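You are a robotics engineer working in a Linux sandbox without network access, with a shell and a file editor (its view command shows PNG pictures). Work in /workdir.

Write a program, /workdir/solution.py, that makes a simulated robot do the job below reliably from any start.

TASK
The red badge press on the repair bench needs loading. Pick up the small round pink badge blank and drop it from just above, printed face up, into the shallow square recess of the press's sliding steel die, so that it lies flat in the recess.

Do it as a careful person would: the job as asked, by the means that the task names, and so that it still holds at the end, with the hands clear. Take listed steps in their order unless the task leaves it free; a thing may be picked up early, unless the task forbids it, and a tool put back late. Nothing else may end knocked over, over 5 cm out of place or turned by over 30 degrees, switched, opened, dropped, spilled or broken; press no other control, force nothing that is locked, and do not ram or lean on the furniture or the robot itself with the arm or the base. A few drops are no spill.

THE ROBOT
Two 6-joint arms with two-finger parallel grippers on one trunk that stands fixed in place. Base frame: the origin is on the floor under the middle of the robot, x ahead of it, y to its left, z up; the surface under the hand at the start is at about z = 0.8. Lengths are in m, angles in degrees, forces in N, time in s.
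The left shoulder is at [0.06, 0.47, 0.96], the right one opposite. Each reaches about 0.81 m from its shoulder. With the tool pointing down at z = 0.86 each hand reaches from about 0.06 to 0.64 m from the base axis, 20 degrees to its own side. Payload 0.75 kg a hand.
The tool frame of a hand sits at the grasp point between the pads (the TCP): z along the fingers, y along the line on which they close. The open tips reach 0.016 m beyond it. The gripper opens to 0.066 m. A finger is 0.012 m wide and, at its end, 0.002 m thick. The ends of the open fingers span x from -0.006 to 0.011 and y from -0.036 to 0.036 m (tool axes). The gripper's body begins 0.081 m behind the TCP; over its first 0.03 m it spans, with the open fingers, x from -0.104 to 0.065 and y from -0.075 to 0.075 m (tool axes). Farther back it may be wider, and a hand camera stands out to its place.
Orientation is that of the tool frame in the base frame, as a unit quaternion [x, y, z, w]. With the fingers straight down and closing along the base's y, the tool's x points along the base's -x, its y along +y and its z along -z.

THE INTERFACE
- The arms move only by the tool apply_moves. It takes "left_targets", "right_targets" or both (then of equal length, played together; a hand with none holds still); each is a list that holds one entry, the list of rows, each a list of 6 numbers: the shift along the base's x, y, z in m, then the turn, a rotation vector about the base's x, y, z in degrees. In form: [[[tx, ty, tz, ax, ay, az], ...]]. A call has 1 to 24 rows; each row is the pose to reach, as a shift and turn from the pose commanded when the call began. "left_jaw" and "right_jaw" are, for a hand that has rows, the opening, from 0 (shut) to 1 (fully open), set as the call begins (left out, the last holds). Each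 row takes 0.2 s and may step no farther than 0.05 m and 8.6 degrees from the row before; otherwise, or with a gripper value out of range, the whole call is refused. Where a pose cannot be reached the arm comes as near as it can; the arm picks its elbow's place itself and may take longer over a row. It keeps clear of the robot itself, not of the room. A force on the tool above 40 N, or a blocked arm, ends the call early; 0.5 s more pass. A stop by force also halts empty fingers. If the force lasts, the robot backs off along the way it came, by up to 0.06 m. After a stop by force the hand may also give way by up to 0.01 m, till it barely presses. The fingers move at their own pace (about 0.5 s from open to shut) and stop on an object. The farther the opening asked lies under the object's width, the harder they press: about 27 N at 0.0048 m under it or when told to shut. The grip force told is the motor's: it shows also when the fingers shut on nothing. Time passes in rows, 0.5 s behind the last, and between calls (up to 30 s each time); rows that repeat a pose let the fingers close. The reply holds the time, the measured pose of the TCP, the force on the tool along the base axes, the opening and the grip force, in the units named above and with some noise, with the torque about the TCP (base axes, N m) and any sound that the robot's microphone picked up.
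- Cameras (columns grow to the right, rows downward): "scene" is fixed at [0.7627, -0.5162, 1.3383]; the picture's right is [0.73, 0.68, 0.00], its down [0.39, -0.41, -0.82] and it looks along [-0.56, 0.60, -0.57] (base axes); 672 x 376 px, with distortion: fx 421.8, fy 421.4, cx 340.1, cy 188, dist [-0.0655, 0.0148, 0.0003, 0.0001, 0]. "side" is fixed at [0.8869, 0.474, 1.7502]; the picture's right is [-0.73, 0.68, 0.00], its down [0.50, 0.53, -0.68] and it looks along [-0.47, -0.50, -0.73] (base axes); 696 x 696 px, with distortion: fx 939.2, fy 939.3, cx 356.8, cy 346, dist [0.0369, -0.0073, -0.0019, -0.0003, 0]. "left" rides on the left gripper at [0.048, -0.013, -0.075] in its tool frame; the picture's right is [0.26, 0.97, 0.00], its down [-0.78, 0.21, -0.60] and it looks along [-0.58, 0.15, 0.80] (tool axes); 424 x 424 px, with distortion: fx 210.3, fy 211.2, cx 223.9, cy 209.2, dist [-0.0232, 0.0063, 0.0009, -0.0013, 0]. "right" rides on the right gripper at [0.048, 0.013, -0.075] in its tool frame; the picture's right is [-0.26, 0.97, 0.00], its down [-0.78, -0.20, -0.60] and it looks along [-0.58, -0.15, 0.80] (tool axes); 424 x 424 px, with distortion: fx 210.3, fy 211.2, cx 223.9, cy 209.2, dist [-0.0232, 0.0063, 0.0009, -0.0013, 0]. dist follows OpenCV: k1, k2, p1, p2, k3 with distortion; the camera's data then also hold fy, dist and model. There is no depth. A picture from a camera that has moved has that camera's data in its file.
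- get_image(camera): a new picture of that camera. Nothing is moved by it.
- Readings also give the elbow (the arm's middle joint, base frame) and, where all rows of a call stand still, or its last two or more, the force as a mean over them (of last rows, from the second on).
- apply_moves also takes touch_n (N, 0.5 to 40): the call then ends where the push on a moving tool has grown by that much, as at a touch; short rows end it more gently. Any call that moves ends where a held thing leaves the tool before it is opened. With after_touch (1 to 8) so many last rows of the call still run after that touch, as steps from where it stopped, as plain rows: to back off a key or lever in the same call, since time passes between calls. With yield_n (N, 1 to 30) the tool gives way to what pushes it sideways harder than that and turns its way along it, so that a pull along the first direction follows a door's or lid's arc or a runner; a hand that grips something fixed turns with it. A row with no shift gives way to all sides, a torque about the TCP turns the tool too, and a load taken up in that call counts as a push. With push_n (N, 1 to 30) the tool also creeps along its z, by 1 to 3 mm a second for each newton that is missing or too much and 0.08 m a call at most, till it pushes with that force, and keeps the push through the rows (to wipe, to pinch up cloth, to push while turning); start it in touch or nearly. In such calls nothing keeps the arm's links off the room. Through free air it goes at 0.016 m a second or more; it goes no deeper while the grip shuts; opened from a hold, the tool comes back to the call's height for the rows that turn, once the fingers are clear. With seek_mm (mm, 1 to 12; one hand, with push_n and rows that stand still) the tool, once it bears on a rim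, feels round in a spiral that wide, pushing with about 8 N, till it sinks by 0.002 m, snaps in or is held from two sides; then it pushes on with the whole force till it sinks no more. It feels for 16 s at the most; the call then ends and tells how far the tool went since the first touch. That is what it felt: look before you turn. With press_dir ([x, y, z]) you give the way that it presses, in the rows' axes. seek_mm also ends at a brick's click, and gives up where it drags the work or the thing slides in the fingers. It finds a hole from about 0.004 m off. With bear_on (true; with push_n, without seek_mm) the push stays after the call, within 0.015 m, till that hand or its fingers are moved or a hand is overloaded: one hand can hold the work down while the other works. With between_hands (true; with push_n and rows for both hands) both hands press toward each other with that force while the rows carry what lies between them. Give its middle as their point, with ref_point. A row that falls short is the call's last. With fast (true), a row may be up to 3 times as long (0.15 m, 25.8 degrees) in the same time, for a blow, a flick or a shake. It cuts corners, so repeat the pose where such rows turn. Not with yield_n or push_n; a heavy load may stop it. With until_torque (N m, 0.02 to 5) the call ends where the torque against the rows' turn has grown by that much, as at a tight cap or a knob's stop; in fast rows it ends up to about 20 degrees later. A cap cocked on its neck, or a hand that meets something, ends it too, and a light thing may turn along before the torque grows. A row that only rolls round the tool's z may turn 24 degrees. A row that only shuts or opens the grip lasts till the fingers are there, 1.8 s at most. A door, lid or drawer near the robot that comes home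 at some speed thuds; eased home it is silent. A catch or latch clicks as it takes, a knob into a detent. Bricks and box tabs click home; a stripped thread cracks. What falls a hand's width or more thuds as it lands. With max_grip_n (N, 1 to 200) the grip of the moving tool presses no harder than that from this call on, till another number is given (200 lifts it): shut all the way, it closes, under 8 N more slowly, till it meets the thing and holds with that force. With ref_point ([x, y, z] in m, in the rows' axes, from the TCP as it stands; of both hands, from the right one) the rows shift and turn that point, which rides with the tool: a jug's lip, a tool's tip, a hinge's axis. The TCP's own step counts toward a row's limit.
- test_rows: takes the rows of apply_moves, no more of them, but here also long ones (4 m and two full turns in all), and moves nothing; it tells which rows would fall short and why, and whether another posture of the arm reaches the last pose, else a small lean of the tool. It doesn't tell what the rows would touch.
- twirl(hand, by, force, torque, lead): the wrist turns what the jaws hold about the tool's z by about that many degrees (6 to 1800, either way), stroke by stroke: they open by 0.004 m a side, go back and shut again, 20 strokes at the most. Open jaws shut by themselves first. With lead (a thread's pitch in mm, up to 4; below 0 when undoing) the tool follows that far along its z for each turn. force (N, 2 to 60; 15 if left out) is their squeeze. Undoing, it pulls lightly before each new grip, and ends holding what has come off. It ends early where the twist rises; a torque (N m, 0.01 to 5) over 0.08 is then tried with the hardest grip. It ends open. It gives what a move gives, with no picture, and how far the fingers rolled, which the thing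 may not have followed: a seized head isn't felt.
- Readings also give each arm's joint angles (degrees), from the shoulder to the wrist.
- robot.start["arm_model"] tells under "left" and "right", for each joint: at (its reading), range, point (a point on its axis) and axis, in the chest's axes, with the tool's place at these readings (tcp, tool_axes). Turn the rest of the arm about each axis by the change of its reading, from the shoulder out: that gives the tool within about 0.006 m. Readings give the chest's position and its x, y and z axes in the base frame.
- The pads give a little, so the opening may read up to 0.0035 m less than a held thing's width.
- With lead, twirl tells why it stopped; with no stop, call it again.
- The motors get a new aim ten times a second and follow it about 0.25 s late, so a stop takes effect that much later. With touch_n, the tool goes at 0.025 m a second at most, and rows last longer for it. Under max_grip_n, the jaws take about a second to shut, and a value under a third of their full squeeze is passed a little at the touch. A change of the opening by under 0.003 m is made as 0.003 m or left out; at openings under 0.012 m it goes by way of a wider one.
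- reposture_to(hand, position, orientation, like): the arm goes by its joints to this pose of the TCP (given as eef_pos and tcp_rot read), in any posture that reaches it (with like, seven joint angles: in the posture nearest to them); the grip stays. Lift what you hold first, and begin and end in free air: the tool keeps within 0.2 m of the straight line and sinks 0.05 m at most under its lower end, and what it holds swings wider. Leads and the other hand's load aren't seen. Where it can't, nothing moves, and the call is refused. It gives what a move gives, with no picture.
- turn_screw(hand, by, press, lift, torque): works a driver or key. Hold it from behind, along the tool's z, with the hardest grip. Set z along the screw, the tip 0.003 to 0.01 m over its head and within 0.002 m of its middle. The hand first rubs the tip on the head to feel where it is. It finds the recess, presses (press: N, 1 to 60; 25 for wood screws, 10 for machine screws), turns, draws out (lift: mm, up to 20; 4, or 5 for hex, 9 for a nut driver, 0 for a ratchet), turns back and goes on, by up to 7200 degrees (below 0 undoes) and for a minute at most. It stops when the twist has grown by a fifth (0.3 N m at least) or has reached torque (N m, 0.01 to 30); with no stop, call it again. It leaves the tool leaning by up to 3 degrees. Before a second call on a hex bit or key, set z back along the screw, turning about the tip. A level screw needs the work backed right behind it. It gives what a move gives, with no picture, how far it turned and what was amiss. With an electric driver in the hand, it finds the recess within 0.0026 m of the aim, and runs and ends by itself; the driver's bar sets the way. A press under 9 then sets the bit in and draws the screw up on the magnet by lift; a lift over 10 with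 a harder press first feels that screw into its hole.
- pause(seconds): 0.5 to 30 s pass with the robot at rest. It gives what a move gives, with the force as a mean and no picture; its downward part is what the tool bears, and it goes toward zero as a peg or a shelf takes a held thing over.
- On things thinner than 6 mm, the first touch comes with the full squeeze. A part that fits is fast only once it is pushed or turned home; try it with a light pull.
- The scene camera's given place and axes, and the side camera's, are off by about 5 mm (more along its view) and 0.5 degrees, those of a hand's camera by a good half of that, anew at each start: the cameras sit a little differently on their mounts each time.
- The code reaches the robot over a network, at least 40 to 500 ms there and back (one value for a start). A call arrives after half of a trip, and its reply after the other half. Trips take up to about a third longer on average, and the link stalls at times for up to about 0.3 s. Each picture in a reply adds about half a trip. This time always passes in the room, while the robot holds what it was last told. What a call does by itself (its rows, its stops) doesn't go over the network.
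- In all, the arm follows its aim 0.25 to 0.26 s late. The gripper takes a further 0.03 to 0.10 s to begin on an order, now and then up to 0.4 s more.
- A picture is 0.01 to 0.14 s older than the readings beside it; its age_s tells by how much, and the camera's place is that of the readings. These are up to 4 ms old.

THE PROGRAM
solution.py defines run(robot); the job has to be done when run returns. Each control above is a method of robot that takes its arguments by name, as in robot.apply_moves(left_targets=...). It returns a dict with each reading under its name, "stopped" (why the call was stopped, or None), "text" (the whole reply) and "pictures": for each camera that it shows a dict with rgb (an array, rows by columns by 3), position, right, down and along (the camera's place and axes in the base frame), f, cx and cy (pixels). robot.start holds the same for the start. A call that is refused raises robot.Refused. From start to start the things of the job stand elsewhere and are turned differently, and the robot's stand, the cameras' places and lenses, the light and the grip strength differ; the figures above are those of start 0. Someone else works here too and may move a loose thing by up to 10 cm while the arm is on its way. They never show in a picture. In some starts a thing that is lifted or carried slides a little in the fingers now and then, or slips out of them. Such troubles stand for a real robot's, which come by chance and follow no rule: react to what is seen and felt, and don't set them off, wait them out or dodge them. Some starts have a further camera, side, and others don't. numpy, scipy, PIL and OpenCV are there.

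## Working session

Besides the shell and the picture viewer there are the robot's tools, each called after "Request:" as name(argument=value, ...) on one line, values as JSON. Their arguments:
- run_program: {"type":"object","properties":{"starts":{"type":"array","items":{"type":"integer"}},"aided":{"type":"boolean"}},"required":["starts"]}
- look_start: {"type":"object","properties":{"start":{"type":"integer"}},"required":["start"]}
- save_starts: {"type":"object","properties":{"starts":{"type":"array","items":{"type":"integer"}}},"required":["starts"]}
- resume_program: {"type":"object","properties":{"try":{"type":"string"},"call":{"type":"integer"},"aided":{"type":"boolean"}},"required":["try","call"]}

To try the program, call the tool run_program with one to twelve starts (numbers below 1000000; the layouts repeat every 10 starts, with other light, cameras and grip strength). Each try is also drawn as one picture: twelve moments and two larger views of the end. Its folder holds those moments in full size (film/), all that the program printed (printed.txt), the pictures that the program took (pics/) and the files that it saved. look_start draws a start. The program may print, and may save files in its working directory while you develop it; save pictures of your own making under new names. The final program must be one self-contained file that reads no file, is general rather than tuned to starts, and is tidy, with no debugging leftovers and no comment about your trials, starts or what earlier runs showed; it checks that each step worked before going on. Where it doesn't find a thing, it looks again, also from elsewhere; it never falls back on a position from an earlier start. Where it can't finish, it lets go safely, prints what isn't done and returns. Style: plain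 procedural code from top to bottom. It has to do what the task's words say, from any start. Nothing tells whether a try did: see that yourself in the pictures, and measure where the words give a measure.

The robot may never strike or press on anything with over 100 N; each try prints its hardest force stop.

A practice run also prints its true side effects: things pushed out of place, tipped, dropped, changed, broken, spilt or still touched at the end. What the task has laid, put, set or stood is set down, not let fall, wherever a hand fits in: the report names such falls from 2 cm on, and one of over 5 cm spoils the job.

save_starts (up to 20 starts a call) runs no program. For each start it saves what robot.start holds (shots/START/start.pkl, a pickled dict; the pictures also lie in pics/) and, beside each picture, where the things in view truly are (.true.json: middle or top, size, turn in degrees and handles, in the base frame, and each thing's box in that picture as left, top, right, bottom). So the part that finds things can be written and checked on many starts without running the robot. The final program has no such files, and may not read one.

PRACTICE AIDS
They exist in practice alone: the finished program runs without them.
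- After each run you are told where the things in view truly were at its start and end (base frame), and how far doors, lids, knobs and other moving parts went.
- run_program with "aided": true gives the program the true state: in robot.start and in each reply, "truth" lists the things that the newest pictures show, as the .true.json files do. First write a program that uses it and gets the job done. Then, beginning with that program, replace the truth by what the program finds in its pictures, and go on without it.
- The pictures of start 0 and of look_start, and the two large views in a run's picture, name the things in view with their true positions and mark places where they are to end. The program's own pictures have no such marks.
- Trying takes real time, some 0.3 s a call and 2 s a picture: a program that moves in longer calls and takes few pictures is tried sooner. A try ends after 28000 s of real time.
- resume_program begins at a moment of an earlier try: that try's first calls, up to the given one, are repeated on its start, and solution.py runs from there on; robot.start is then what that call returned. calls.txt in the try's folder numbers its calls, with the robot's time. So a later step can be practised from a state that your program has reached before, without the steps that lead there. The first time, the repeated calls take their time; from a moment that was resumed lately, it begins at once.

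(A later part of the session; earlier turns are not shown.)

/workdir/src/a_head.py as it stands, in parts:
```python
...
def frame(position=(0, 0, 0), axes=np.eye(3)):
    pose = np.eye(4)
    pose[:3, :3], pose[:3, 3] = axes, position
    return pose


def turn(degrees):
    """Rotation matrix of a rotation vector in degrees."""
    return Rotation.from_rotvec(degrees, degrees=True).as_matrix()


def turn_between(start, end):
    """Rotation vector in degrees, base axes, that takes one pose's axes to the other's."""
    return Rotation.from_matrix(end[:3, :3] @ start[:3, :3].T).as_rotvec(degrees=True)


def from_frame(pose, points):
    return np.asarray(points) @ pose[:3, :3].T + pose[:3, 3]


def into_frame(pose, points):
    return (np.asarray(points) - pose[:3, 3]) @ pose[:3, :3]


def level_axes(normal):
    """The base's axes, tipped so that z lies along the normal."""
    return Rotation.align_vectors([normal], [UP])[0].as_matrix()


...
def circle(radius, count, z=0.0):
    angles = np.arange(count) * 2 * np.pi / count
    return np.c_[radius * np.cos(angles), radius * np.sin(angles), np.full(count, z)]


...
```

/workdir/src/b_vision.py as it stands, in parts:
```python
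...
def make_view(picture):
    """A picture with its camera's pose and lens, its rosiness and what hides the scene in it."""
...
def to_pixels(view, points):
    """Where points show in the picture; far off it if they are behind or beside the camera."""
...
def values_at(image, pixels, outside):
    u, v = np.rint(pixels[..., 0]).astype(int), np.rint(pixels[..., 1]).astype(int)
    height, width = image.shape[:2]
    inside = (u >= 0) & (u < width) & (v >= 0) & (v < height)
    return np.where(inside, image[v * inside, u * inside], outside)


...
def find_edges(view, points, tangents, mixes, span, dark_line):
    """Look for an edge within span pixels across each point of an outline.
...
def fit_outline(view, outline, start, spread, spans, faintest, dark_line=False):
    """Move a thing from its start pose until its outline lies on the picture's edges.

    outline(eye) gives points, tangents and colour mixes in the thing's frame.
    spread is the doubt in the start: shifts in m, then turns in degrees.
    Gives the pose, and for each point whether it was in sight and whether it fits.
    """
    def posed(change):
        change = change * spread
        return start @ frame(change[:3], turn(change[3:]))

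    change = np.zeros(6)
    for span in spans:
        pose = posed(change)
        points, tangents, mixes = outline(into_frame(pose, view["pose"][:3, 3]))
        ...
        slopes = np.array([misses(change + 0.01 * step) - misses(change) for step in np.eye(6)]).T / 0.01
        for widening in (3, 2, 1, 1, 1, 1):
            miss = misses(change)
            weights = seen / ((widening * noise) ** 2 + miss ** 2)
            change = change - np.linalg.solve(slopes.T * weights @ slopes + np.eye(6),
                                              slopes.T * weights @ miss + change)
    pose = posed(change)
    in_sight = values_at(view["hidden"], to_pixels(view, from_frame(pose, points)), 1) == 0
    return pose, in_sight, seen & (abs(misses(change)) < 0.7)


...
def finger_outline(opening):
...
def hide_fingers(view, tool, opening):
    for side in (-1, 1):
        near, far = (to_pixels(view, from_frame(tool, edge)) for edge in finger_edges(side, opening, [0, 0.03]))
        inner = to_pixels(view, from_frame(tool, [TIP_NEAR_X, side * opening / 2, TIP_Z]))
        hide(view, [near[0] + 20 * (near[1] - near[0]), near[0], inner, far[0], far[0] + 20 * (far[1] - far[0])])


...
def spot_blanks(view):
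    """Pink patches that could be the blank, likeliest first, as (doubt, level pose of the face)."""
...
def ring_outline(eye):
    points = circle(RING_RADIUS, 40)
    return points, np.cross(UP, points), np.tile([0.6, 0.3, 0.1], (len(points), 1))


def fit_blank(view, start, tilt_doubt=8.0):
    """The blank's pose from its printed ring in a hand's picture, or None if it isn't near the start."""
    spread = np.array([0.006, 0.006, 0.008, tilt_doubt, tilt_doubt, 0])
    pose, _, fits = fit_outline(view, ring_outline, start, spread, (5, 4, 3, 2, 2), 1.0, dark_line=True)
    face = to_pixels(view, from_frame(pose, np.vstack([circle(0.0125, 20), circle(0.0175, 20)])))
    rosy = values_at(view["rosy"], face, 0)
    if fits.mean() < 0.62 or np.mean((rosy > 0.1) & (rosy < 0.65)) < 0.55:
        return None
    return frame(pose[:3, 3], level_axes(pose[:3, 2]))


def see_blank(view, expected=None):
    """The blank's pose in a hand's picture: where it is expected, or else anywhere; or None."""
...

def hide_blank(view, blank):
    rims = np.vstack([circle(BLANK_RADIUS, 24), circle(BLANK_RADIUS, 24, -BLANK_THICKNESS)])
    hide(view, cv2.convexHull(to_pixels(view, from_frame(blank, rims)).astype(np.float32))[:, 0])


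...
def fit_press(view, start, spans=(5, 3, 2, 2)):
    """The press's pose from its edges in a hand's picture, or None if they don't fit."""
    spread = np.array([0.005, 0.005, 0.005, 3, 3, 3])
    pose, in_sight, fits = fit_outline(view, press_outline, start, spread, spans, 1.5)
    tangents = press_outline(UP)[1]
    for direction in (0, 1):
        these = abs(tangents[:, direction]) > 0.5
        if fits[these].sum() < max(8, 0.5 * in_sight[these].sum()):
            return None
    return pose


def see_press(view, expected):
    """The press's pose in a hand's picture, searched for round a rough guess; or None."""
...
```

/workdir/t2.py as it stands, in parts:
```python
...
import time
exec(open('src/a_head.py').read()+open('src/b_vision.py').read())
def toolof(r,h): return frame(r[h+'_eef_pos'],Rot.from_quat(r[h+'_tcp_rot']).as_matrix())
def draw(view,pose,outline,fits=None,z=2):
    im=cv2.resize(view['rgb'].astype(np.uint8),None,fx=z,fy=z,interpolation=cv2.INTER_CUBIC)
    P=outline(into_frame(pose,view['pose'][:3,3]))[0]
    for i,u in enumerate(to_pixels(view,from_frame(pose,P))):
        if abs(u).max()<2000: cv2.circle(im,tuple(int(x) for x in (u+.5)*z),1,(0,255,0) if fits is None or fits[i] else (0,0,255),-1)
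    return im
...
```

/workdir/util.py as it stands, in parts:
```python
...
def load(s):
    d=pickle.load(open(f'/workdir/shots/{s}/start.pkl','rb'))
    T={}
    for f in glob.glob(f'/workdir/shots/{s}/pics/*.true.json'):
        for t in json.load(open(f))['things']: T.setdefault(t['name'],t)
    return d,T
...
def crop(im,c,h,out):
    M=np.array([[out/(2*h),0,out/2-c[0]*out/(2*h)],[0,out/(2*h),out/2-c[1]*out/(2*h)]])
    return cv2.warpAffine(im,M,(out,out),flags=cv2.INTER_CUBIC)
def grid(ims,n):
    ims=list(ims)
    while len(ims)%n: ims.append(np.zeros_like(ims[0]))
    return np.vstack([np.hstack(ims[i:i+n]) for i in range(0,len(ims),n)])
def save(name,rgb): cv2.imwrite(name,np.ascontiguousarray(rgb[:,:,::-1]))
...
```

```bash
cd /workdir && cat > t4.py <<'EOF'
from t2 import *
ims=[]
for D in ('runs/003_start7','runs/004_start0','runs/004_start4'):
    L=pickle.load(open(D+'/log.pkl','rb')); last=None
    c=[t for t in L[0][1]['truth'] if t['name'].endswith('cup')][0]['top']; c=np.array([c[0],c[1],0.84])
    M={}
    for h in('left','right'):
        d=L[0][1]; v=make_view(d['pictures'][h]); w=d[h+'_gripper_width']
        pose=fit_outline(v,lambda e:finger_outline(w),toolof(d,h),np.array([.004,.004,.004,0,0,0]),(16,12,8,5,3,2,2),8)[0]
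        M[h]=np.linalg.inv(pose)@v['pose']
    for i,(t,r) in enumerate(L):
        if 'left_eef_pos' in r: last=r
        for h,p in r.get('pictures',{}).items():
            if h in('left','right') and t in('pic','view'):
                v=make_view(p); tool=v['pose']@np.linalg.inv(M[h]); w=last[h+'_gripper_width']
                hide_fingers(v,tool,w)
                t0=time.time(); B=see_blank(v); t1=time.time()
                tb=[t for t in r['truth'] if t['name']=='badge blank']
                o='%s %d %s z%.3f'%(D[-6:],i,h,tool[2,3])
                if B is not None:
                    o+=' blank %s n%s'%((B[:3,3]*1000).round(1),np.degrees(B[:2,2]).round(1))+(' true %s'%(np.array(tb[0]['centre'])*1000) if tb else '')
                    hide_blank(v,B)
                P=see_press(v,frame(c+[0.01,-0.01,0])); t2=time.time()
                if P is not None: o+=' press %s %s'%(((P[:3,3]-c)*1000).round(1),turn_between(np.eye(4),P).round(1))
                if P is not None and B is not None: o+=' b-in-p %s'%((into_frame(P,B[:3,3])+c)*1000).round(1)
                print(o,'%.2f %.2f'%(t1-t0,t2-t1))
                if len(ims)<6 and '7' in D:
                    im=draw(v,P,press_outline,None,1) if P is not None else v['rgb'].astype(np.uint8)
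                    if B is not None: v2=dict(v,rgb=im); im=draw(v2,B,ring_outline,None,1)
                    im=im.copy(); im[v['hidden']>0]=im[v['hidden']>0]//2+np.array([0,0,60],np.uint8)
                    ims.append(im)
save('m_a.png',grid(ims,3))
EOF
python t4.py
```

```text
start7 5 left z0.897 blank [395.4  23.1 797.5] n[-3.  -1.3] true [394.  29. 802.] press [ 3.  -6.  -1.3] [ 1.  -2.9 -1.8] b-in-p [394.5  27.8 802.1] 0.02 0.09
start7 7 left z0.881 blank [393.2  23.4 795.9] n[-2.9 -1.3] true [394.  29. 802.] press [ 1.4 -5.7 -2.7] [ 1.4 -2.6 -1.8] b-in-p [394.2  27.6 802.5] 0.02 0.09
start7 48 left z0.865 blank [757.1 293.5 738.9] n[-23.6  25.6] true [432. -26. 802.] 0.18 0.06
start7 50 left z0.840 0.06 0.06
start7 52 left z0.813 0.00 0.05
start0 27 left z0.897 blank [380.1 253.  802.8] n[41.5 -5.4] true [ 470. -202.  802.] press [ 1.3 -0.  -6.5] [-1.8  0.6 -1.7] b-in-p [374.8 253.  813.6] 0.03 0.07
start0 29 left z0.884 blank [397.9 288.1 763.5] n[46.4 -8. ] true [ 470. -202.  802.] press [-0.1  0.1 -4.3] [-1.5  0.9 -1.1] b-in-p [395.7 289.5 772.1] 0.03 0.08
start0 31 left z0.886 blank [364.3 228.6 828.8] n[34.2 -3.5] true [ 470. -202.  802.] press [ 0.2  2.3 -4.8] [-0.6  0.6 -1.3] b-in-p [361.5 225.3 834.3] 0.03 0.08
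start0 33 left z0.905 press [ 2.3  0.1 -5.1] [-1.6  1.  -1.5] 0.00 0.09
start0 35 left z0.894 press [ 1.6  2.1 -4.3] [-2.2  0.7 -1.4] 0.20 0.09
start0 37 left z0.881 press [ 0.5  2.2 -3.6] [-2.   0.5 -1.4] 0.13 0.10
start0 39 left z0.869 press [ 1.2  1.7 -3.7] [-1.9  0.5 -1.2] 0.00 0.09
start4 27 left z0.906 press [ 7.7  0.2 -0.7] [ 0.4 -1.8 -2.8] 0.00 0.09
start4 29 left z0.882 blank [783.2 321.  709.8] n[-19.7  -9.8] true [510. -15. 802.] press [ 3.9 -0.8 -0.6] [ 1.  -0.9 -2.8] b-in-p [766.4 334.7 701.5] 0.02 0.09
start4 31 left z0.883 blank [567.2 197.5 835.1] n[-6.1 -5.2] true [510. -15. 802.] press [ 4.4 -2.3  1. ] [ 1.1 -1.5 -3.2] b-in-p [557.5 205.2 829.8] 0.10 0.09
start4 33 left z0.903 press [ 6.9  2.7 -1.5] [ 1.1 -1.2 -2.2] 0.07 0.09
start4 35 left z0.893 blank [512.2 -13.8 797.4] n[-1.3 -0.9] true [510. -15. 802.] press [ 5.3  3.8 -3.4] [ 0.9 -0.9 -2. ] b-in-p [510.7 -16.3 801.9] 0.02 0.09
start4 37 left z0.878 blank [510.4 -15.3 797.8] n[-1.3 -1. ] true [510. -15. 802.] press [ 4.   3.  -2.7] [ 1.1 -1.1 -2.5] b-in-p [511.3 -16.8 801.9] 0.02 0.09
start4 39 left z0.860 blank [510.9 -16.9 797. ] n[-0.7 -0.6] true [510. -15. 802.] press [ 4.1  2.3 -2.7] [ 1.  -1.1 -2.6] b-in-p [512.  -17.7 801. ] 0.02 0.09
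```

View /workdir/m_a.png

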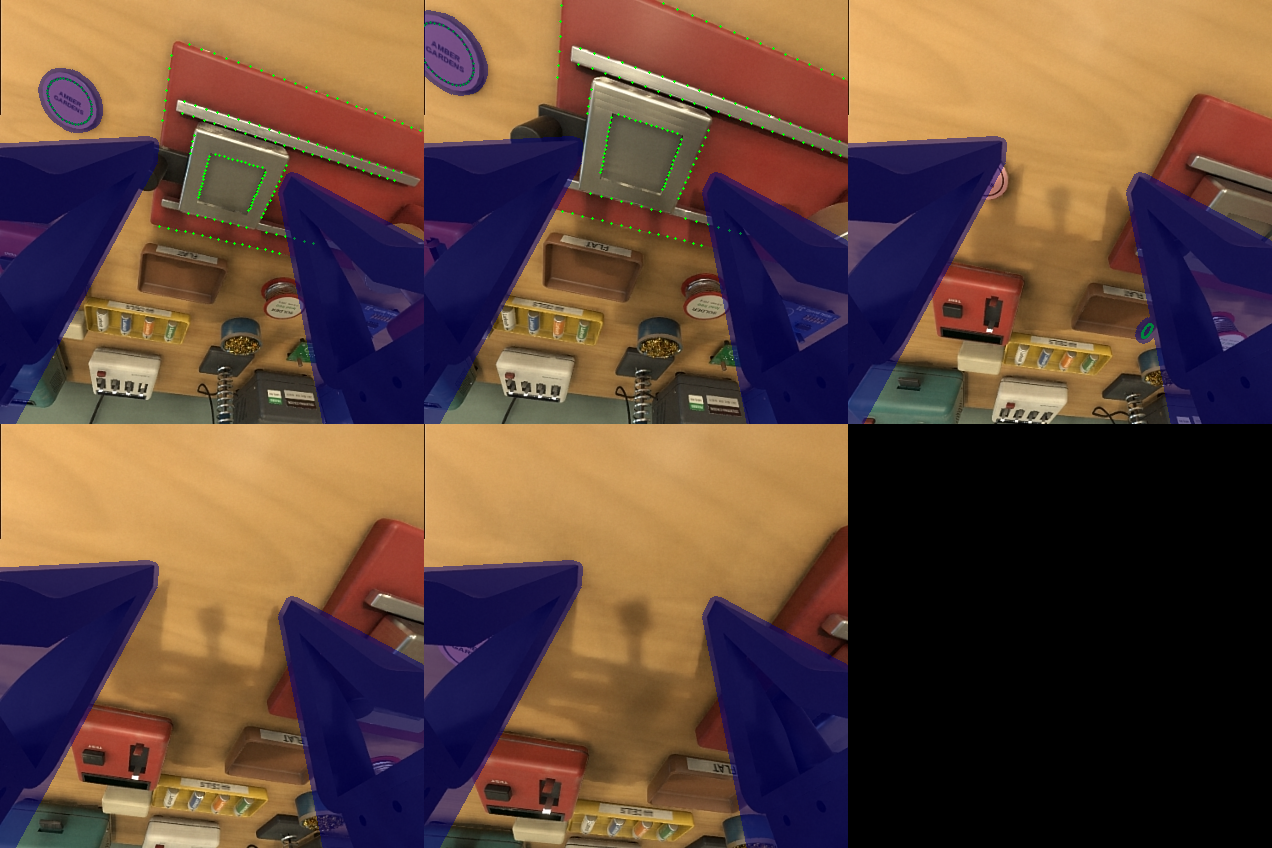

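```bash
cd /workdir && cat > t5.py <<'EOF'
from t2 import *
def stats(v,B):
    P,T,Mx=ring_outline(None); f,a,s=find_edges(v,from_frame(B,P),T@B[:3,:3].T,Mx,2,True)
    e=((to_pixels(v,from_frame(B,P))-f)*a).sum(1)
    face=to_pixels(v,from_frame(B,np.vstack([circle(0.0125,20),circle(0.0175,20)]))); ro=values_at(v['rosy'],face,0); col=np.median(values_at(v['rgb'],face[:,None][:,0],0) if 0 else v['rgb'][np.clip(face[:,1],0,423).astype(int),np.clip(face[:,0],0,423).astype(int)],axis=0)
    return 'dist %.3f str %.1f/%.1f fit %.2f rms %.2f rosy %.2f..%.2f col %s'%(np.linalg.norm(B[:3,3]-v['pose'][:3,3]),np.median(s),np.percentile(s,20),np.mean((abs(e)<.7)&(s>1)),np.median(abs(e)),*np.percentile(ro,[20,80]),col)
ims=[]
def do(name,v,tb):
    sp=spot_blanks(v); B=see_blank(v)
    if B is None: return
    ok=np.linalg.norm(B[:2,3]-tb[:2])<0.03
    print(name,'OK ' if ok else 'BAD',stats(v,B),'z %.3f n %s'%(B[2,3],np.degrees(B[:2,2]).round(0)),'doubts',[round(x[0],2) for x in sp[:3]])
    c=to_pixels(v,B[:3,3]); ims.append(crop(v['rgb'].astype(np.uint8),c,45,120))
for D in ('runs/003_start7','runs/004_start0','runs/004_start4'):
    L=pickle.load(open(D+'/log.pkl','rb')); last=None
    M={}
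    for h in('left','right'):
        d=L[0][1]; v=make_view(d['pictures'][h]); w=d[h+'_gripper_width']
        pose=fit_outline(v,lambda e:finger_outline(w),toolof(d,h),np.array([.004,.004,.004,0,0,0]),(16,12,8,5,3,2,2),8)[0]
        M[h]=np.linalg.inv(pose)@v['pose']
    for i,(t,r) in enumerate(L):
        if 'left_eef_pos' in r: last=r
        tb=[t for t in r.get('truth',[]) if t['name']=='badge blank']
        if tb: TB=np.array(tb[0]['centre'])
        for h,p in r.get('pictures',{}).items():
            if h in('left','right') and t in('pic','view'):
                v=make_view(p); tool=v['pose']@np.linalg.inv(M[h]); hide_fingers(v,tool,last[h+'_gripper_width'])
                do('%s %d'%(D[-6:],i),v,TB)
for s in range(40):
    d,T=load(s)
    for h in('left','right'):
        v=make_view(d['pictures'][h]); hide_fingers(v,toolof(d,h),0.066); do('%d %s'%(s,h),v,np.array(T['badge blank']['centre']))
save('m_a.png',grid(ims,10))
EOF
python t5.py
```

```text
start7 5 OK  dist 0.214 str 60.7/56.0 fit 1.00 rms 0.02 rosy 0.30..0.34 col [234.  158.5 144.5] z 0.798 n [-3. -1.] doubts [np.float64(0.07), np.float64(2.07)]
start7 7 OK  dist 0.206 str 57.5/0.0 fit 0.78 rms 0.03 rosy 0.30..0.34 col [233. 157. 143.] z 0.796 n [-3. -1.] doubts [np.float64(0.21), np.float64(1.27)]
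start7 48 BAD dist 0.539 str 2.5/0.9 fit 0.72 rms 0.28 rosy 0.11..0.14 col [91.  60.  36.5] z 0.739 n [-24.  26.] doubts [np.float64(0.99), np.float64(1.27), np.float64(1.75)]
start0 27 BAD dist 0.289 str 3.5/1.6 fit 0.65 rms 0.40 rosy 0.18..0.67 col [99.  62.5 51. ] z 0.803 n [41. -5.] doubts [np.float64(0.84), np.float64(1.02)]
start0 29 BAD dist 0.296 str 6.3/1.2 fit 0.62 rms 0.35 rosy 0.17..0.35 col [92.  64.5 53. ] z 0.763 n [46. -8.] doubts [np.float64(1.0), np.float64(2.4)]
start0 31 BAD dist 0.197 str 3.8/2.7 fit 0.62 rms 0.32 rosy 0.21..0.60 col [81.  43.5 35. ] z 0.829 n [34. -3.] doubts [np.float64(2.05)]
start4 29 BAD dist 0.555 str 4.0/2.6 fit 0.72 rms 0.25 rosy 0.13..0.79 col [88.5 46.  26.5] z 0.710 n [-20. -10.] doubts [np.float64(1.5)]
start4 31 BAD dist 0.286 str 12.8/6.0 fit 0.65 rms 0.32 rosy 0.15..0.55 col [116.  67.  45.] z 0.835 n [-6. -5.] doubts [np.float64(0.7), np.float64(1.42)]
start4 35 OK  dist 0.210 str 42.1/39.6 fit 1.00 rms 0.02 rosy 0.34..0.39 col [212.5 137.  124.5] z 0.797 n [-1. -1.] doubts [np.float64(0.07), np.float64(1.45)]
start4 37 OK  dist 0.218 str 42.3/37.1 fit 0.90 rms 0.02 rosy 0.35..0.40 col [214.5 137.  125. ] z 0.798 n [-1. -1.] doubts [np.float64(0.23), np.float64(1.19), np.float64(1.32)]
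start4 39 OK  dist 0.209 str 44.1/0.0 fit 0.62 rms 0.05 rosy 0.08..0.39 col [226.5 145.5 134. ] z 0.797 n [-1. -1.] doubts [np.float64(0.41), np.float64(1.31)]
0 left BAD dist 0.391 str 5.6/1.0 fit 0.60 rms 0.31 rosy 0.12..0.51 col [88.  40.5 26.5] z 0.801 n [ 27. -31.] doubts [np.float64(1.33), np.float64(2.62)]
0 right OK  dist 0.438 str 4.0/3.2 fit 1.00 rms 0.06 rosy 0.29..0.37 col [171.5 112.   97. ] z 0.794 n [ 0. -1.] doubts [np.float64(0.24)]
1 left BAD dist 0.382 str 11.4/9.8 fit 1.00 rms 0.02 rosy 0.24..0.30 col [214.  154.5 141.5] z 0.800 n [4. 1.] doubts [np.float64(0.16), np.float64(0.74), np.float64(1.18)]
1 right OK  dist 0.282 str 20.6/19.3 fit 1.00 rms 0.03 rosy 0.32..0.38 col [200.  130.  115.5] z 0.794 n [-1.  2.] doubts [np.float64(0.09)]
2 left BAD dist 0.372 str 8.4/3.8 fit 0.90 rms 0.15 rosy 0.27..0.48 col [87.  45.5 29.5] z 0.804 n [ 5. 20.] doubts [np.float64(0.89), np.float64(1.89), np.float64(2.27)]
2 right OK  dist 0.382 str 8.6/6.3 fit 0.78 rms 0.16 rosy 0.19..0.35 col [158.5 108.   93. ] z 0.808 n [-20.  19.] doubts [np.float64(0.19)]
4 left BAD dist 0.489 str 15.5/11.8 fit 0.78 rms 0.24 rosy 0.18..0.48 col [161.5 105.5  76. ] z 0.792 n [10.  6.] doubts [np.float64(1.41), np.float64(1.65)]
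5 left BAD dist 0.314 str 2.4/1.6 fit 0.72 rms 0.36 rosy 0.06..0.59 col [100.5  57.5  46. ] z 0.827 n [29.  1.] doubts [np.float64(1.08), np.float64(1.7), np.float64(1.71)]
5 right OK  dist 0.280 str 16.2/0.0 fit 0.62 rms 0.08 rosy 0.00..0.38 col [157. 101.  93.] z 0.797 n [2. 2.] doubts [np.float64(0.38)]
6 left OK  dist 0.421 str 28.2/24.9 fit 0.72 rms 0.15 rosy 0.21..0.35 col [224.  161.5 138.5] z 0.798 n [-16.   2.] doubts [np.float64(0.17), np.float64(0.77), np.float64(1.06)]
6 right OK  dist 0.376 str 12.6/11.8 fit 1.00 rms 0.05 rosy 0.35..0.39 col [165.  107.   97.5] z 0.787 n [-3.  3.] doubts [np.float64(0.14)]
7 left OK  dist 0.459 str 17.3/0.0 fit 0.62 rms 0.23 rosy 0.01..0.29 col [164.  108.5  75. ] z 0.806 n [ 9. 22.] doubts [np.float64(0.48), np.float64(1.07), np.float64(1.4)]
7 right OK  dist 0.290 str 34.3/31.4 fit 1.00 rms 0.02 rosy 0.29..0.35 col [179.5 119.  107. ] z 0.804 n [ 0. -0.] doubts [np.float64(0.14)]
8 right OK  dist 0.300 str 21.5/0.0 fit 0.78 rms 0.03 rosy 0.34..0.40 col [169.5 110.  102. ] z 0.799 n [-1.  1.] doubts [np.float64(0.28)]
9 right OK  dist 0.329 str 7.7/5.9 fit 1.00 rms 0.02 rosy 0.36..0.42 col [149.5  95.   84. ] z 0.793 n [-2.  2.] doubts [np.float64(0.27)]
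10 right OK  dist 0.407 str 9.1/7.1 fit 1.00 rms 0.04 rosy 0.31..0.39 col [156. 106. 101.] z 0.798 n [ 3. -1.] doubts [np.float64(0.18)]
11 left OK  dist 0.366 str 17.2/14.4 fit 0.93 rms 0.04 rosy 0.31..0.38 col [173.  115.  108.5] z 0.800 n [3. 1.] doubts [np.float64(0.24), np.float64(1.7), np.float64(1.82)]
11 right OK  dist 0.379 str 27.2/22.9 fit 1.00 rms 0.05 rosy 0.31..0.37 col [195.5 129.  120. ] z 0.794 n [2. 0.] doubts [np.float64(0.14)]
12 left BAD dist 0.385 str 3.2/1.3 fit 0.72 rms 0.32 rosy 0.29..0.67 col [110.  61.  49.] z 0.809 n [40. -4.] doubts [np.float64(0.75), np.float64(0.89), np.float64(1.08)]
12 right OK  dist 0.336 str 8.5/5.3 fit 0.72 rms 0.15 rosy 0.21..0.38 col [156.5 106.   90. ] z 0.805 n [-21.   4.] doubts [np.float64(0.19)]
13 left OK  dist 0.391 str 14.6/12.9 fit 0.72 rms 0.16 rosy 0.22..0.35 col [177.  120.5 106.5] z 0.806 n [-5. 15.] doubts [np.float64(0.13), np.float64(1.08), np.float64(1.18)]
15 right OK  dist 0.320 str 39.1/35.2 fit 1.00 rms 0.03 rosy 0.31..0.36 col [223.  146.  129.5] z 0.795 n [-0.  2.] doubts [np.float64(0.08)]
16 left OK  dist 0.356 str 43.9/36.4 fit 1.00 rms 0.02 rosy 0.29..0.35 col [235.  154.  136.5] z 0.797 n [ 0. -1.] doubts [np.float64(0.07), np.float64(1.04), np.float64(1.48)]
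16 right OK  dist 0.420 str 22.4/19.6 fit 1.00 rms 0.03 rosy 0.31..0.37 col [194.5 129.5 114. ] z 0.798 n [-3.  2.] doubts [np.float64(0.18)]
17 left OK  dist 0.455 str 20.3/17.1 fit 0.75 rms 0.17 rosy 0.22..0.35 col [182.5 125.5 103.5] z 0.804 n [5. 7.] doubts [np.float64(0.11), np.float64(1.09), np.float64(1.25)]
18 left OK  dist 0.474 str 8.5/7.3 fit 0.75 rms 0.21 rosy 0.16..0.33 col [158.5 110.   88. ] z 0.805 n [-3. 13.] doubts [np.float64(0.14), np.float64(0.63), np.float64(1.13)]
18 right OK  dist 0.321 str 19.3/18.0 fit 1.00 rms 0.03 rosy 0.29..0.35 col [150. 103.  94.] z 0.793 n [-2.  2.] doubts [np.float64(0.09)]
19 left BAD dist 0.403 str 7.6/4.7 fit 0.75 rms 0.23 rosy 0.20..0.52 col [69.5 33.  20.5] z 0.804 n [ 12. -19.] doubts [np.float64(2.01), np.float64(2.47), np.float64(3.01)]
19 right OK  dist 0.380 str 11.0/7.2 fit 1.00 rms 0.04 rosy 0.32..0.41 col [133.  85.  75.] z 0.793 n [-1.  1.] doubts [np.float64(0.19)]
20 right OK  dist 0.411 str 6.6/5.9 fit 1.00 rms 0.05 rosy 0.31..0.38 col [162.  104.   89.5] z 0.794 n [ 1. -1.] doubts [np.float64(0.27), np.float64(2.98)]
21 left BAD dist 0.474 str 24.2/20.6 fit 1.00 rms 0.03 rosy 0.30..0.35 col [224. 149. 133.] z 0.809 n [4. 2.] doubts [np.float64(0.2), np.float64(1.23), np.float64(1.49)]
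21 right OK  dist 0.306 str 24.2/20.9 fit 1.00 rms 0.02 rosy 0.33..0.39 col [211.5 139.5 128. ] z 0.799 n [1. 1.] doubts [np.float64(0.13)]
22 right OK  dist 0.399 str 13.7/12.4 fit 1.00 rms 0.04 rosy 0.32..0.39 col [167. 112. 101.] z 0.792 n [-1.  1.] doubts [np.float64(0.2)]
23 left OK  dist 0.373 str 15.7/13.4 fit 0.68 rms 0.20 rosy 0.19..0.32 col [161.5 119.  104. ] z 0.810 n [3. 9.] doubts [np.float64(0.08), np.float64(1.61)]
24 left BAD dist 0.529 str 17.5/8.9 fit 0.90 rms 0.14 rosy 0.33..0.46 col [136.5  71.   53. ] z 0.794 n [10. 35.] doubts [np.float64(1.17), np.float64(1.54)]
25 left BAD dist 0.305 str 6.8/3.9 fit 0.72 rms 0.27 rosy 0.24..0.65 col [87.  47.5 38.5] z 0.822 n [35. -2.] doubts [np.float64(1.02), np.float64(1.36), np.float64(1.68)]
25 right OK  dist 0.282 str 18.7/0.0 fit 0.65 rms 0.05 rosy 0.00..0.39 col [210.5 138.  133. ] z 0.797 n [-0.  2.] doubts [np.float64(0.35)]
26 left OK  dist 0.369 str 19.1/15.6 fit 1.00 rms 0.02 rosy 0.34..0.38 col [199.  131.  119.5] z 0.789 n [ 0. -2.] doubts [np.float64(0.12), np.float64(1.7), np.float64(1.92)]
26 right OK  dist 0.372 str 31.0/26.9 fit 1.00 rms 0.04 rosy 0.32..0.38 col [201. 129. 118.] z 0.788 n [-1.  1.] doubts [np.float64(0.11)]
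27 left BAD dist 0.336 str 13.4/12.9 fit 1.00 rms 0.05 rosy 0.38..0.47 col [134.5  63.5  49. ] z 0.813 n [-0. 51.] doubts [np.float64(0.75), np.float64(1.05), np.float64(1.25)]
27 right OK  dist 0.306 str 15.4/14.1 fit 1.00 rms 0.04 rosy 0.31..0.36 col [190.5 132.  128. ] z 0.795 n [-0.  0.] doubts [np.float64(0.1)]
28 right OK  dist 0.326 str 28.0/24.9 fit 1.00 rms 0.02 rosy 0.27..0.33 col [149. 103.  97.] z 0.797 n [ 2. -0.] doubts [np.float64(0.09)]
29 right OK  dist 0.448 str 11.4/7.9 fit 1.00 rms 0.05 rosy 0.31..0.37 col [191.  129.5 113.5] z 0.798 n [ 1. -0.] doubts [np.float64(0.24)]
30 left BAD dist 0.360 str 2.9/1.1 fit 0.72 rms 0.27 rosy 0.09..0.58 col [126.  69.  53.] z 0.803 n [25. -0.] doubts [np.float64(1.11), np.float64(1.61), np.float64(2.18)]
30 right OK  dist 0.388 str 6.3/4.9 fit 0.78 rms 0.16 rosy 0.24..0.38 col [173.  115.   99.5] z 0.813 n [-15.  20.] doubts [np.float64(0.19)]
31 left BAD dist 0.338 str 3.5/1.6 fit 0.72 rms 0.23 rosy 0.14..0.36 col [89. 60. 46.] z 0.801 n [30.  2.] doubts [np.float64(0.51), np.float64(0.83), np.float64(1.07)]
31 right OK  dist 0.340 str 20.8/18.9 fit 1.00 rms 0.02 rosy 0.33..0.37 col [203.5 138.5 126.5] z 0.797 n [ 3. -0.] doubts [np.float64(0.12)]
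32 left BAD dist 0.352 str 2.2/1.1 fit 0.68 rms 0.38 rosy 0.54..0.59 col [171.   80.5  60. ] z 0.806 n [-44.   6.] doubts [np.float64(0.86), np.float64(1.02), np.float64(1.21)]
32 right OK  dist 0.397 str 15.1/11.9 fit 1.00 rms 0.04 rosy 0.29..0.37 col [177.5 115.  100. ] z 0.794 n [-1. -0.] doubts [np.float64(0.26)]
33 left BAD dist 0.334 str 9.5/3.3 fit 0.65 rms 0.20 rosy 0.04..0.26 col [118.5  78.   53. ] z 0.812 n [35.  8.] doubts [np.float64(1.84), np.float64(2.58), np.float64(2.61)]
33 right OK  dist 0.338 str 32.7/0.0 fit 0.62 rms 0.06 rosy 0.06..0.36 col [217.5 145.5 130.5] z 0.795 n [2. 3.] doubts [np.float64(0.61)]
34 left BAD dist 0.530 str 6.5/3.4 fit 0.85 rms 0.17 rosy 0.30..0.49 col [112.   65.5  43. ] z 0.802 n [11. 38.] doubts [np.float64(0.94)]
35 left BAD dist 0.410 str 11.2/8.0 fit 0.85 rms 0.34 rosy 0.32..0.59 col [88.  37.5 27. ] z 0.797 n [ 5. 30.] doubts [np.float64(0.6), np.float64(2.31)]
35 right OK  dist 0.370 str 10.9/9.6 fit 1.00 rms 0.03 rosy 0.37..0.42 col [192.  119.  107.5] z 0.794 n [2. 2.] doubts [np.float64(0.22), np.float64(0.7), np.float64(2.84)]
36 left OK  dist 0.415 str 10.5/7.4 fit 0.75 rms 0.21 rosy 0.24..0.37 col [178.  118.  102.5] z 0.797 n [-5. 22.] doubts [np.float64(0.14), np.float64(0.78), np.float64(0.96)]
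36 right OK  dist 0.315 str 32.7/30.2 fit 1.00 rms 0.03 rosy 0.33..0.38 col [197.5 129.  118.5] z 0.792 n [-2.  4.] doubts [np.float64(0.08)]
37 left BAD dist 0.490 str 6.8/1.4 fit 0.72 rms 0.38 rosy 0.28..0.59 col [112.5  50.5  35. ] z 0.812 n [  6. -14.] doubts [np.float64(1.4), np.float64(1.4), np.float64(1.45)]
37 right BAD dist 0.449 str 1.9/0.8 fit 0.62 rms 0.38 rosy 0.40..0.60 col [95.5 48.5 31. ] z 0.805 n [10. -9.] doubts [np.float64(2.21)]
38 left BAD dist 0.446 str 8.8/7.4 fit 0.75 rms 0.16 rosy 0.16..0.31 col [189.5 136.  122.5] z 0.808 n [-3. 18.] doubts [np.float64(0.12), np.float64(0.93), np.float64(1.8)]
38 right OK  dist 0.401 str 11.8/9.4 fit 1.00 rms 0.04 rosy 0.23..0.30 col [158.  114.5 107. ] z 0.788 n [ 2. -1.] doubts [np.float64(0.11)]
39 left BAD dist 0.347 str 4.4/1.3 fit 0.68 rms 0.28 rosy 0.03..0.38 col [115.  67.  45.] z 0.804 n [  7. -11.] doubts [np.float64(1.61), np.float64(2.38)]
39 right OK  dist 0.432 str 16.0/12.8 fit 1.00 rms 0.03 rosy 0.31..0.38 col [189.  125.5 109. ] z 0.792 n [ 1. -0.] doubts [np.float64(0.24)]
```

View /workdir/m_a.png

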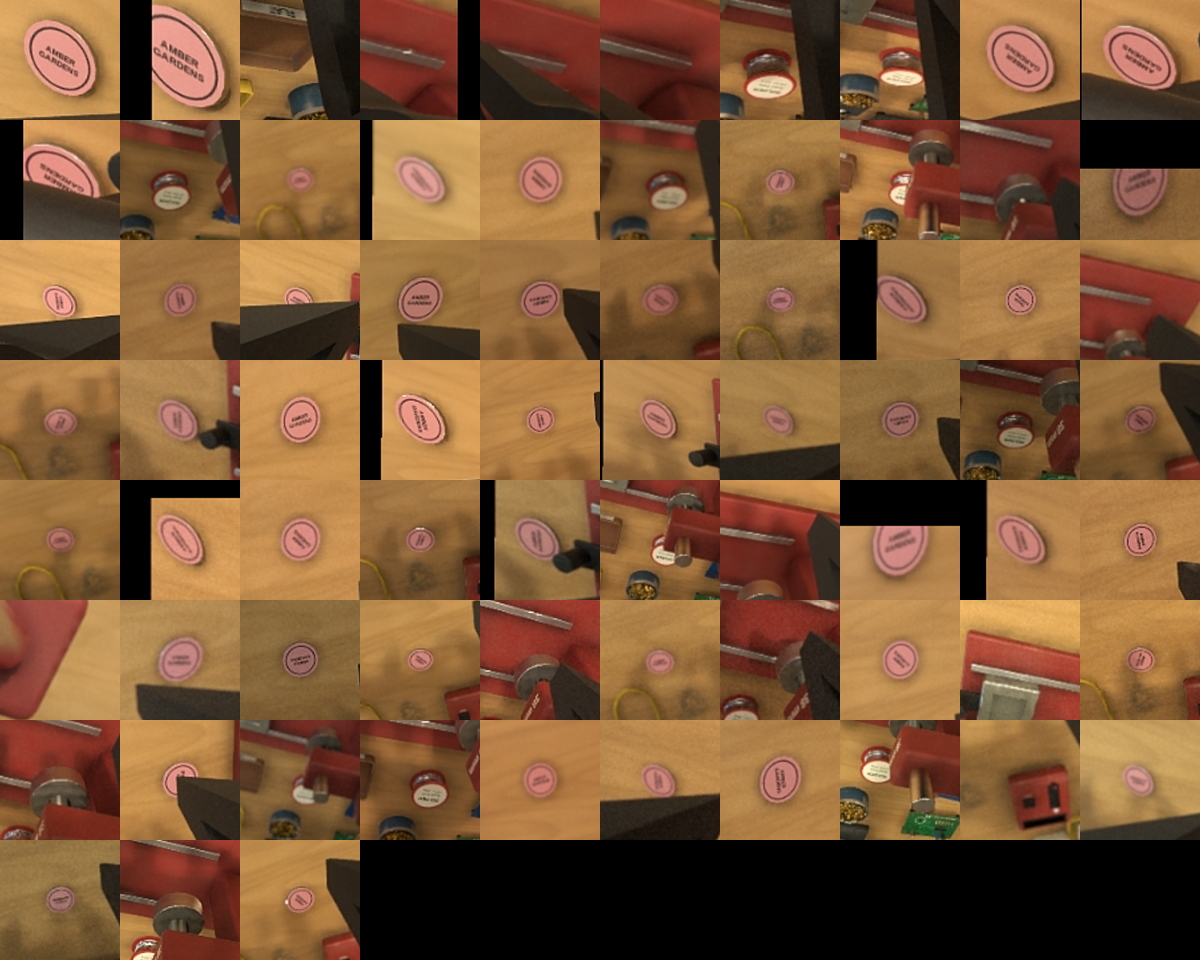

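```bash
cd /workdir && python - <<'EOF'
import re
s=open('src/b_vision.py').read()
s=s.replace('''    Gives the pose, and for each point whether it was in sight and whether it fits.
''','''    Gives the pose, and for each point whether it was in sight and by how many pixels it misses.
''')
s=s.replace("return pose, in_sight, seen & (abs(misses(change)) < 0.7)","return pose, in_sight, np.where(seen, abs(misses(change)), np.inf)")
a=s.index('def fit_blank'); b=s.index('def hide_blank')
s=s[:a]+'''def fit_blank(view, start, tilt_doubt):
    """The blank's pose from its printed ring in a hand's picture, or None if it isn't near the start."""
    spread = np.array([0.006, 0.006, 0.008, tilt_doubt, tilt_doubt, 0])
    depth = max(into_frame(view["pose"], start[:3, 3])[2], 0.05)
    widest = np.clip(0.003 * view["lens"][0, 0] / depth, 2, 6)
    pose, in_sight, misses = fit_outline(view, ring_outline, start, spread,
                                         np.linspace(widest, 1.5, 6), 1.0, dark_line=True)
    if np.mean(misses < 0.35) < max(0.55, 0.88 * in_sight.mean()):
        return None
    face = to_pixels(view, from_frame(pose, circle(0.0135, len(in_sight))[in_sight]))
    red, green, blue = (np.median(values_at(view["rgb"][..., channel], face, 0)) + 4 for channel in range(3))
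    if not (1.15 < red / green < 1.8 and green / blue < 1.3):
        return None
    return frame(pose[:3, 3], level_axes(pose[:3, 2]))


def see_blank(view, expected=None):
    """The blank's pose in a hand's picture: where it is expected, or else anywhere; or None."""
    starts = [] if expected is None else [(expected, 8.0)]
    for _, spot in spot_blanks(view)[:3]:
        starts.append((spot, 8.0))
        starts += [(frame(spot[:3, 3] + shift), 8.0) for shift in circle(0.004, 6)]
        starts += [(spot @ frame(axes=turn(tilt)), 12.0) for tilt in circle(25.0, 6)]
    for start, tilt_doubt in starts:
        pose = fit_blank(view, start, tilt_doubt)
        if pose is not None:
            return fit_blank(view, pose, tilt_doubt)
    return None


'''+s[b:]
s=s.replace("pose, in_sight, fits = fit_outline(view, press_outline, start, spread, spans, 1.5)","pose, in_sight, misses = fit_outline(view, press_outline, start, spread, spans, 1.5)")
s=s.replace("if fits[these].sum() < max(8, 0.5 * in_sight[these].sum()):","if np.sum(misses[these] < 0.7) < max(8, 0.5 * in_sight[these].sum()):")
open('src/b_vision.py','w').write(s)
EOF
python t5.py | cut -c1-130 | awk '{print}' | grep -c OK; python t5.py | cut -c1-130 | grep -v "OK.*rms 0.0"; python - <<'EOF'
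import pickle
d=pickle.load(open('/workdir/shots/0/start.pkl','rb'))
print([k for k in d]); print(d['arm_model']['left']); print(d['chest position'],d['chest axes'])
EOF
```

```text
45
1 left BAD dist 0.382 str 11.4/9.8 fit 1.00 rms 0.02 rosy 0.24..0.30 col [214.  154.5 141.5] z 0.800 n [4. 1.] doubts [np.float64(
18 left BAD dist 0.504 str 8.0/4.1 fit 0.95 rms 0.07 rosy 0.26..0.33 col [165.5 113.   97. ] z 0.784 n [-3. -3.] doubts [np.float6
21 left BAD dist 0.474 str 24.2/20.6 fit 1.00 rms 0.03 rosy 0.30..0.35 col [224. 149. 133.] z 0.809 n [4. 2.] doubts [np.float64(0
38 left BAD dist 0.476 str 8.4/6.9 fit 0.95 rms 0.05 rosy 0.24..0.31 col [198.  142.5 129. ] z 0.785 n [-4. -4.] doubts [np.float6
['stopped', 'text', 'time', 'left_eef_pos', 'left_tcp_rot', 'left_force', 'left_moment', 'left_gripper_width', 'left_grip_force', 'left_joint angles', 'left_elbow', 'right_eef_pos', 'right_tcp_rot', 'right_force', 'right_moment', 'right_gripper_width', 'right_grip_force', 'right_joint angles', 'right_elbow', 'chest position', 'chest axes', 'pictures', 'arm_model']
{'at': [52.64, 19.56, 0.0, 76.28, 0.17, 84.94, 52.12], 'range': [[-175.0, 175.0], [-104.0, 70.0], [0.0, 0.0], [2.0, 178.0], [-175.0, 175.0], [-105.0, 126.0], [-175.0, 175.0]], 'point': [[0.06, 0.47, -0.048], [0.06, 0.47, 0.0], [0.06, 0.47, 0.0], [0.155, 0.3456, 0.2627], [0.2757, 0.1874, 0.2424], [0.3361, 0.1084, 0.2322], [0.335, 0.1093, 0.1275]], 'axis': [[0.0, 0.0, -1.0], [0.7948, 0.6069, 0.0], [0.0, 0.0, 0.0], [0.7948, 0.6069, 0.0], [-0.6037, 0.7907, 0.1018], [0.7946, 0.6071, -0.0029], [0.0107, -0.0092, 0.9999]], 'slides': [False, False, False, False, False, False, False], 'tcp': [0.3341, 0.1102, 0.0325], 'tool_axes': [[-0.9999, 0.0079, 0.0099], [0.008, 0.9999, 0.0091], [-0.0099, 0.0092, -0.9999]]}
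[-0.0, -0.0, 0.96] [[1.0, -0.0002, 0.0], [0.0002, 1.0, 0.0], [0.0, 0.0, 1.0]]
```

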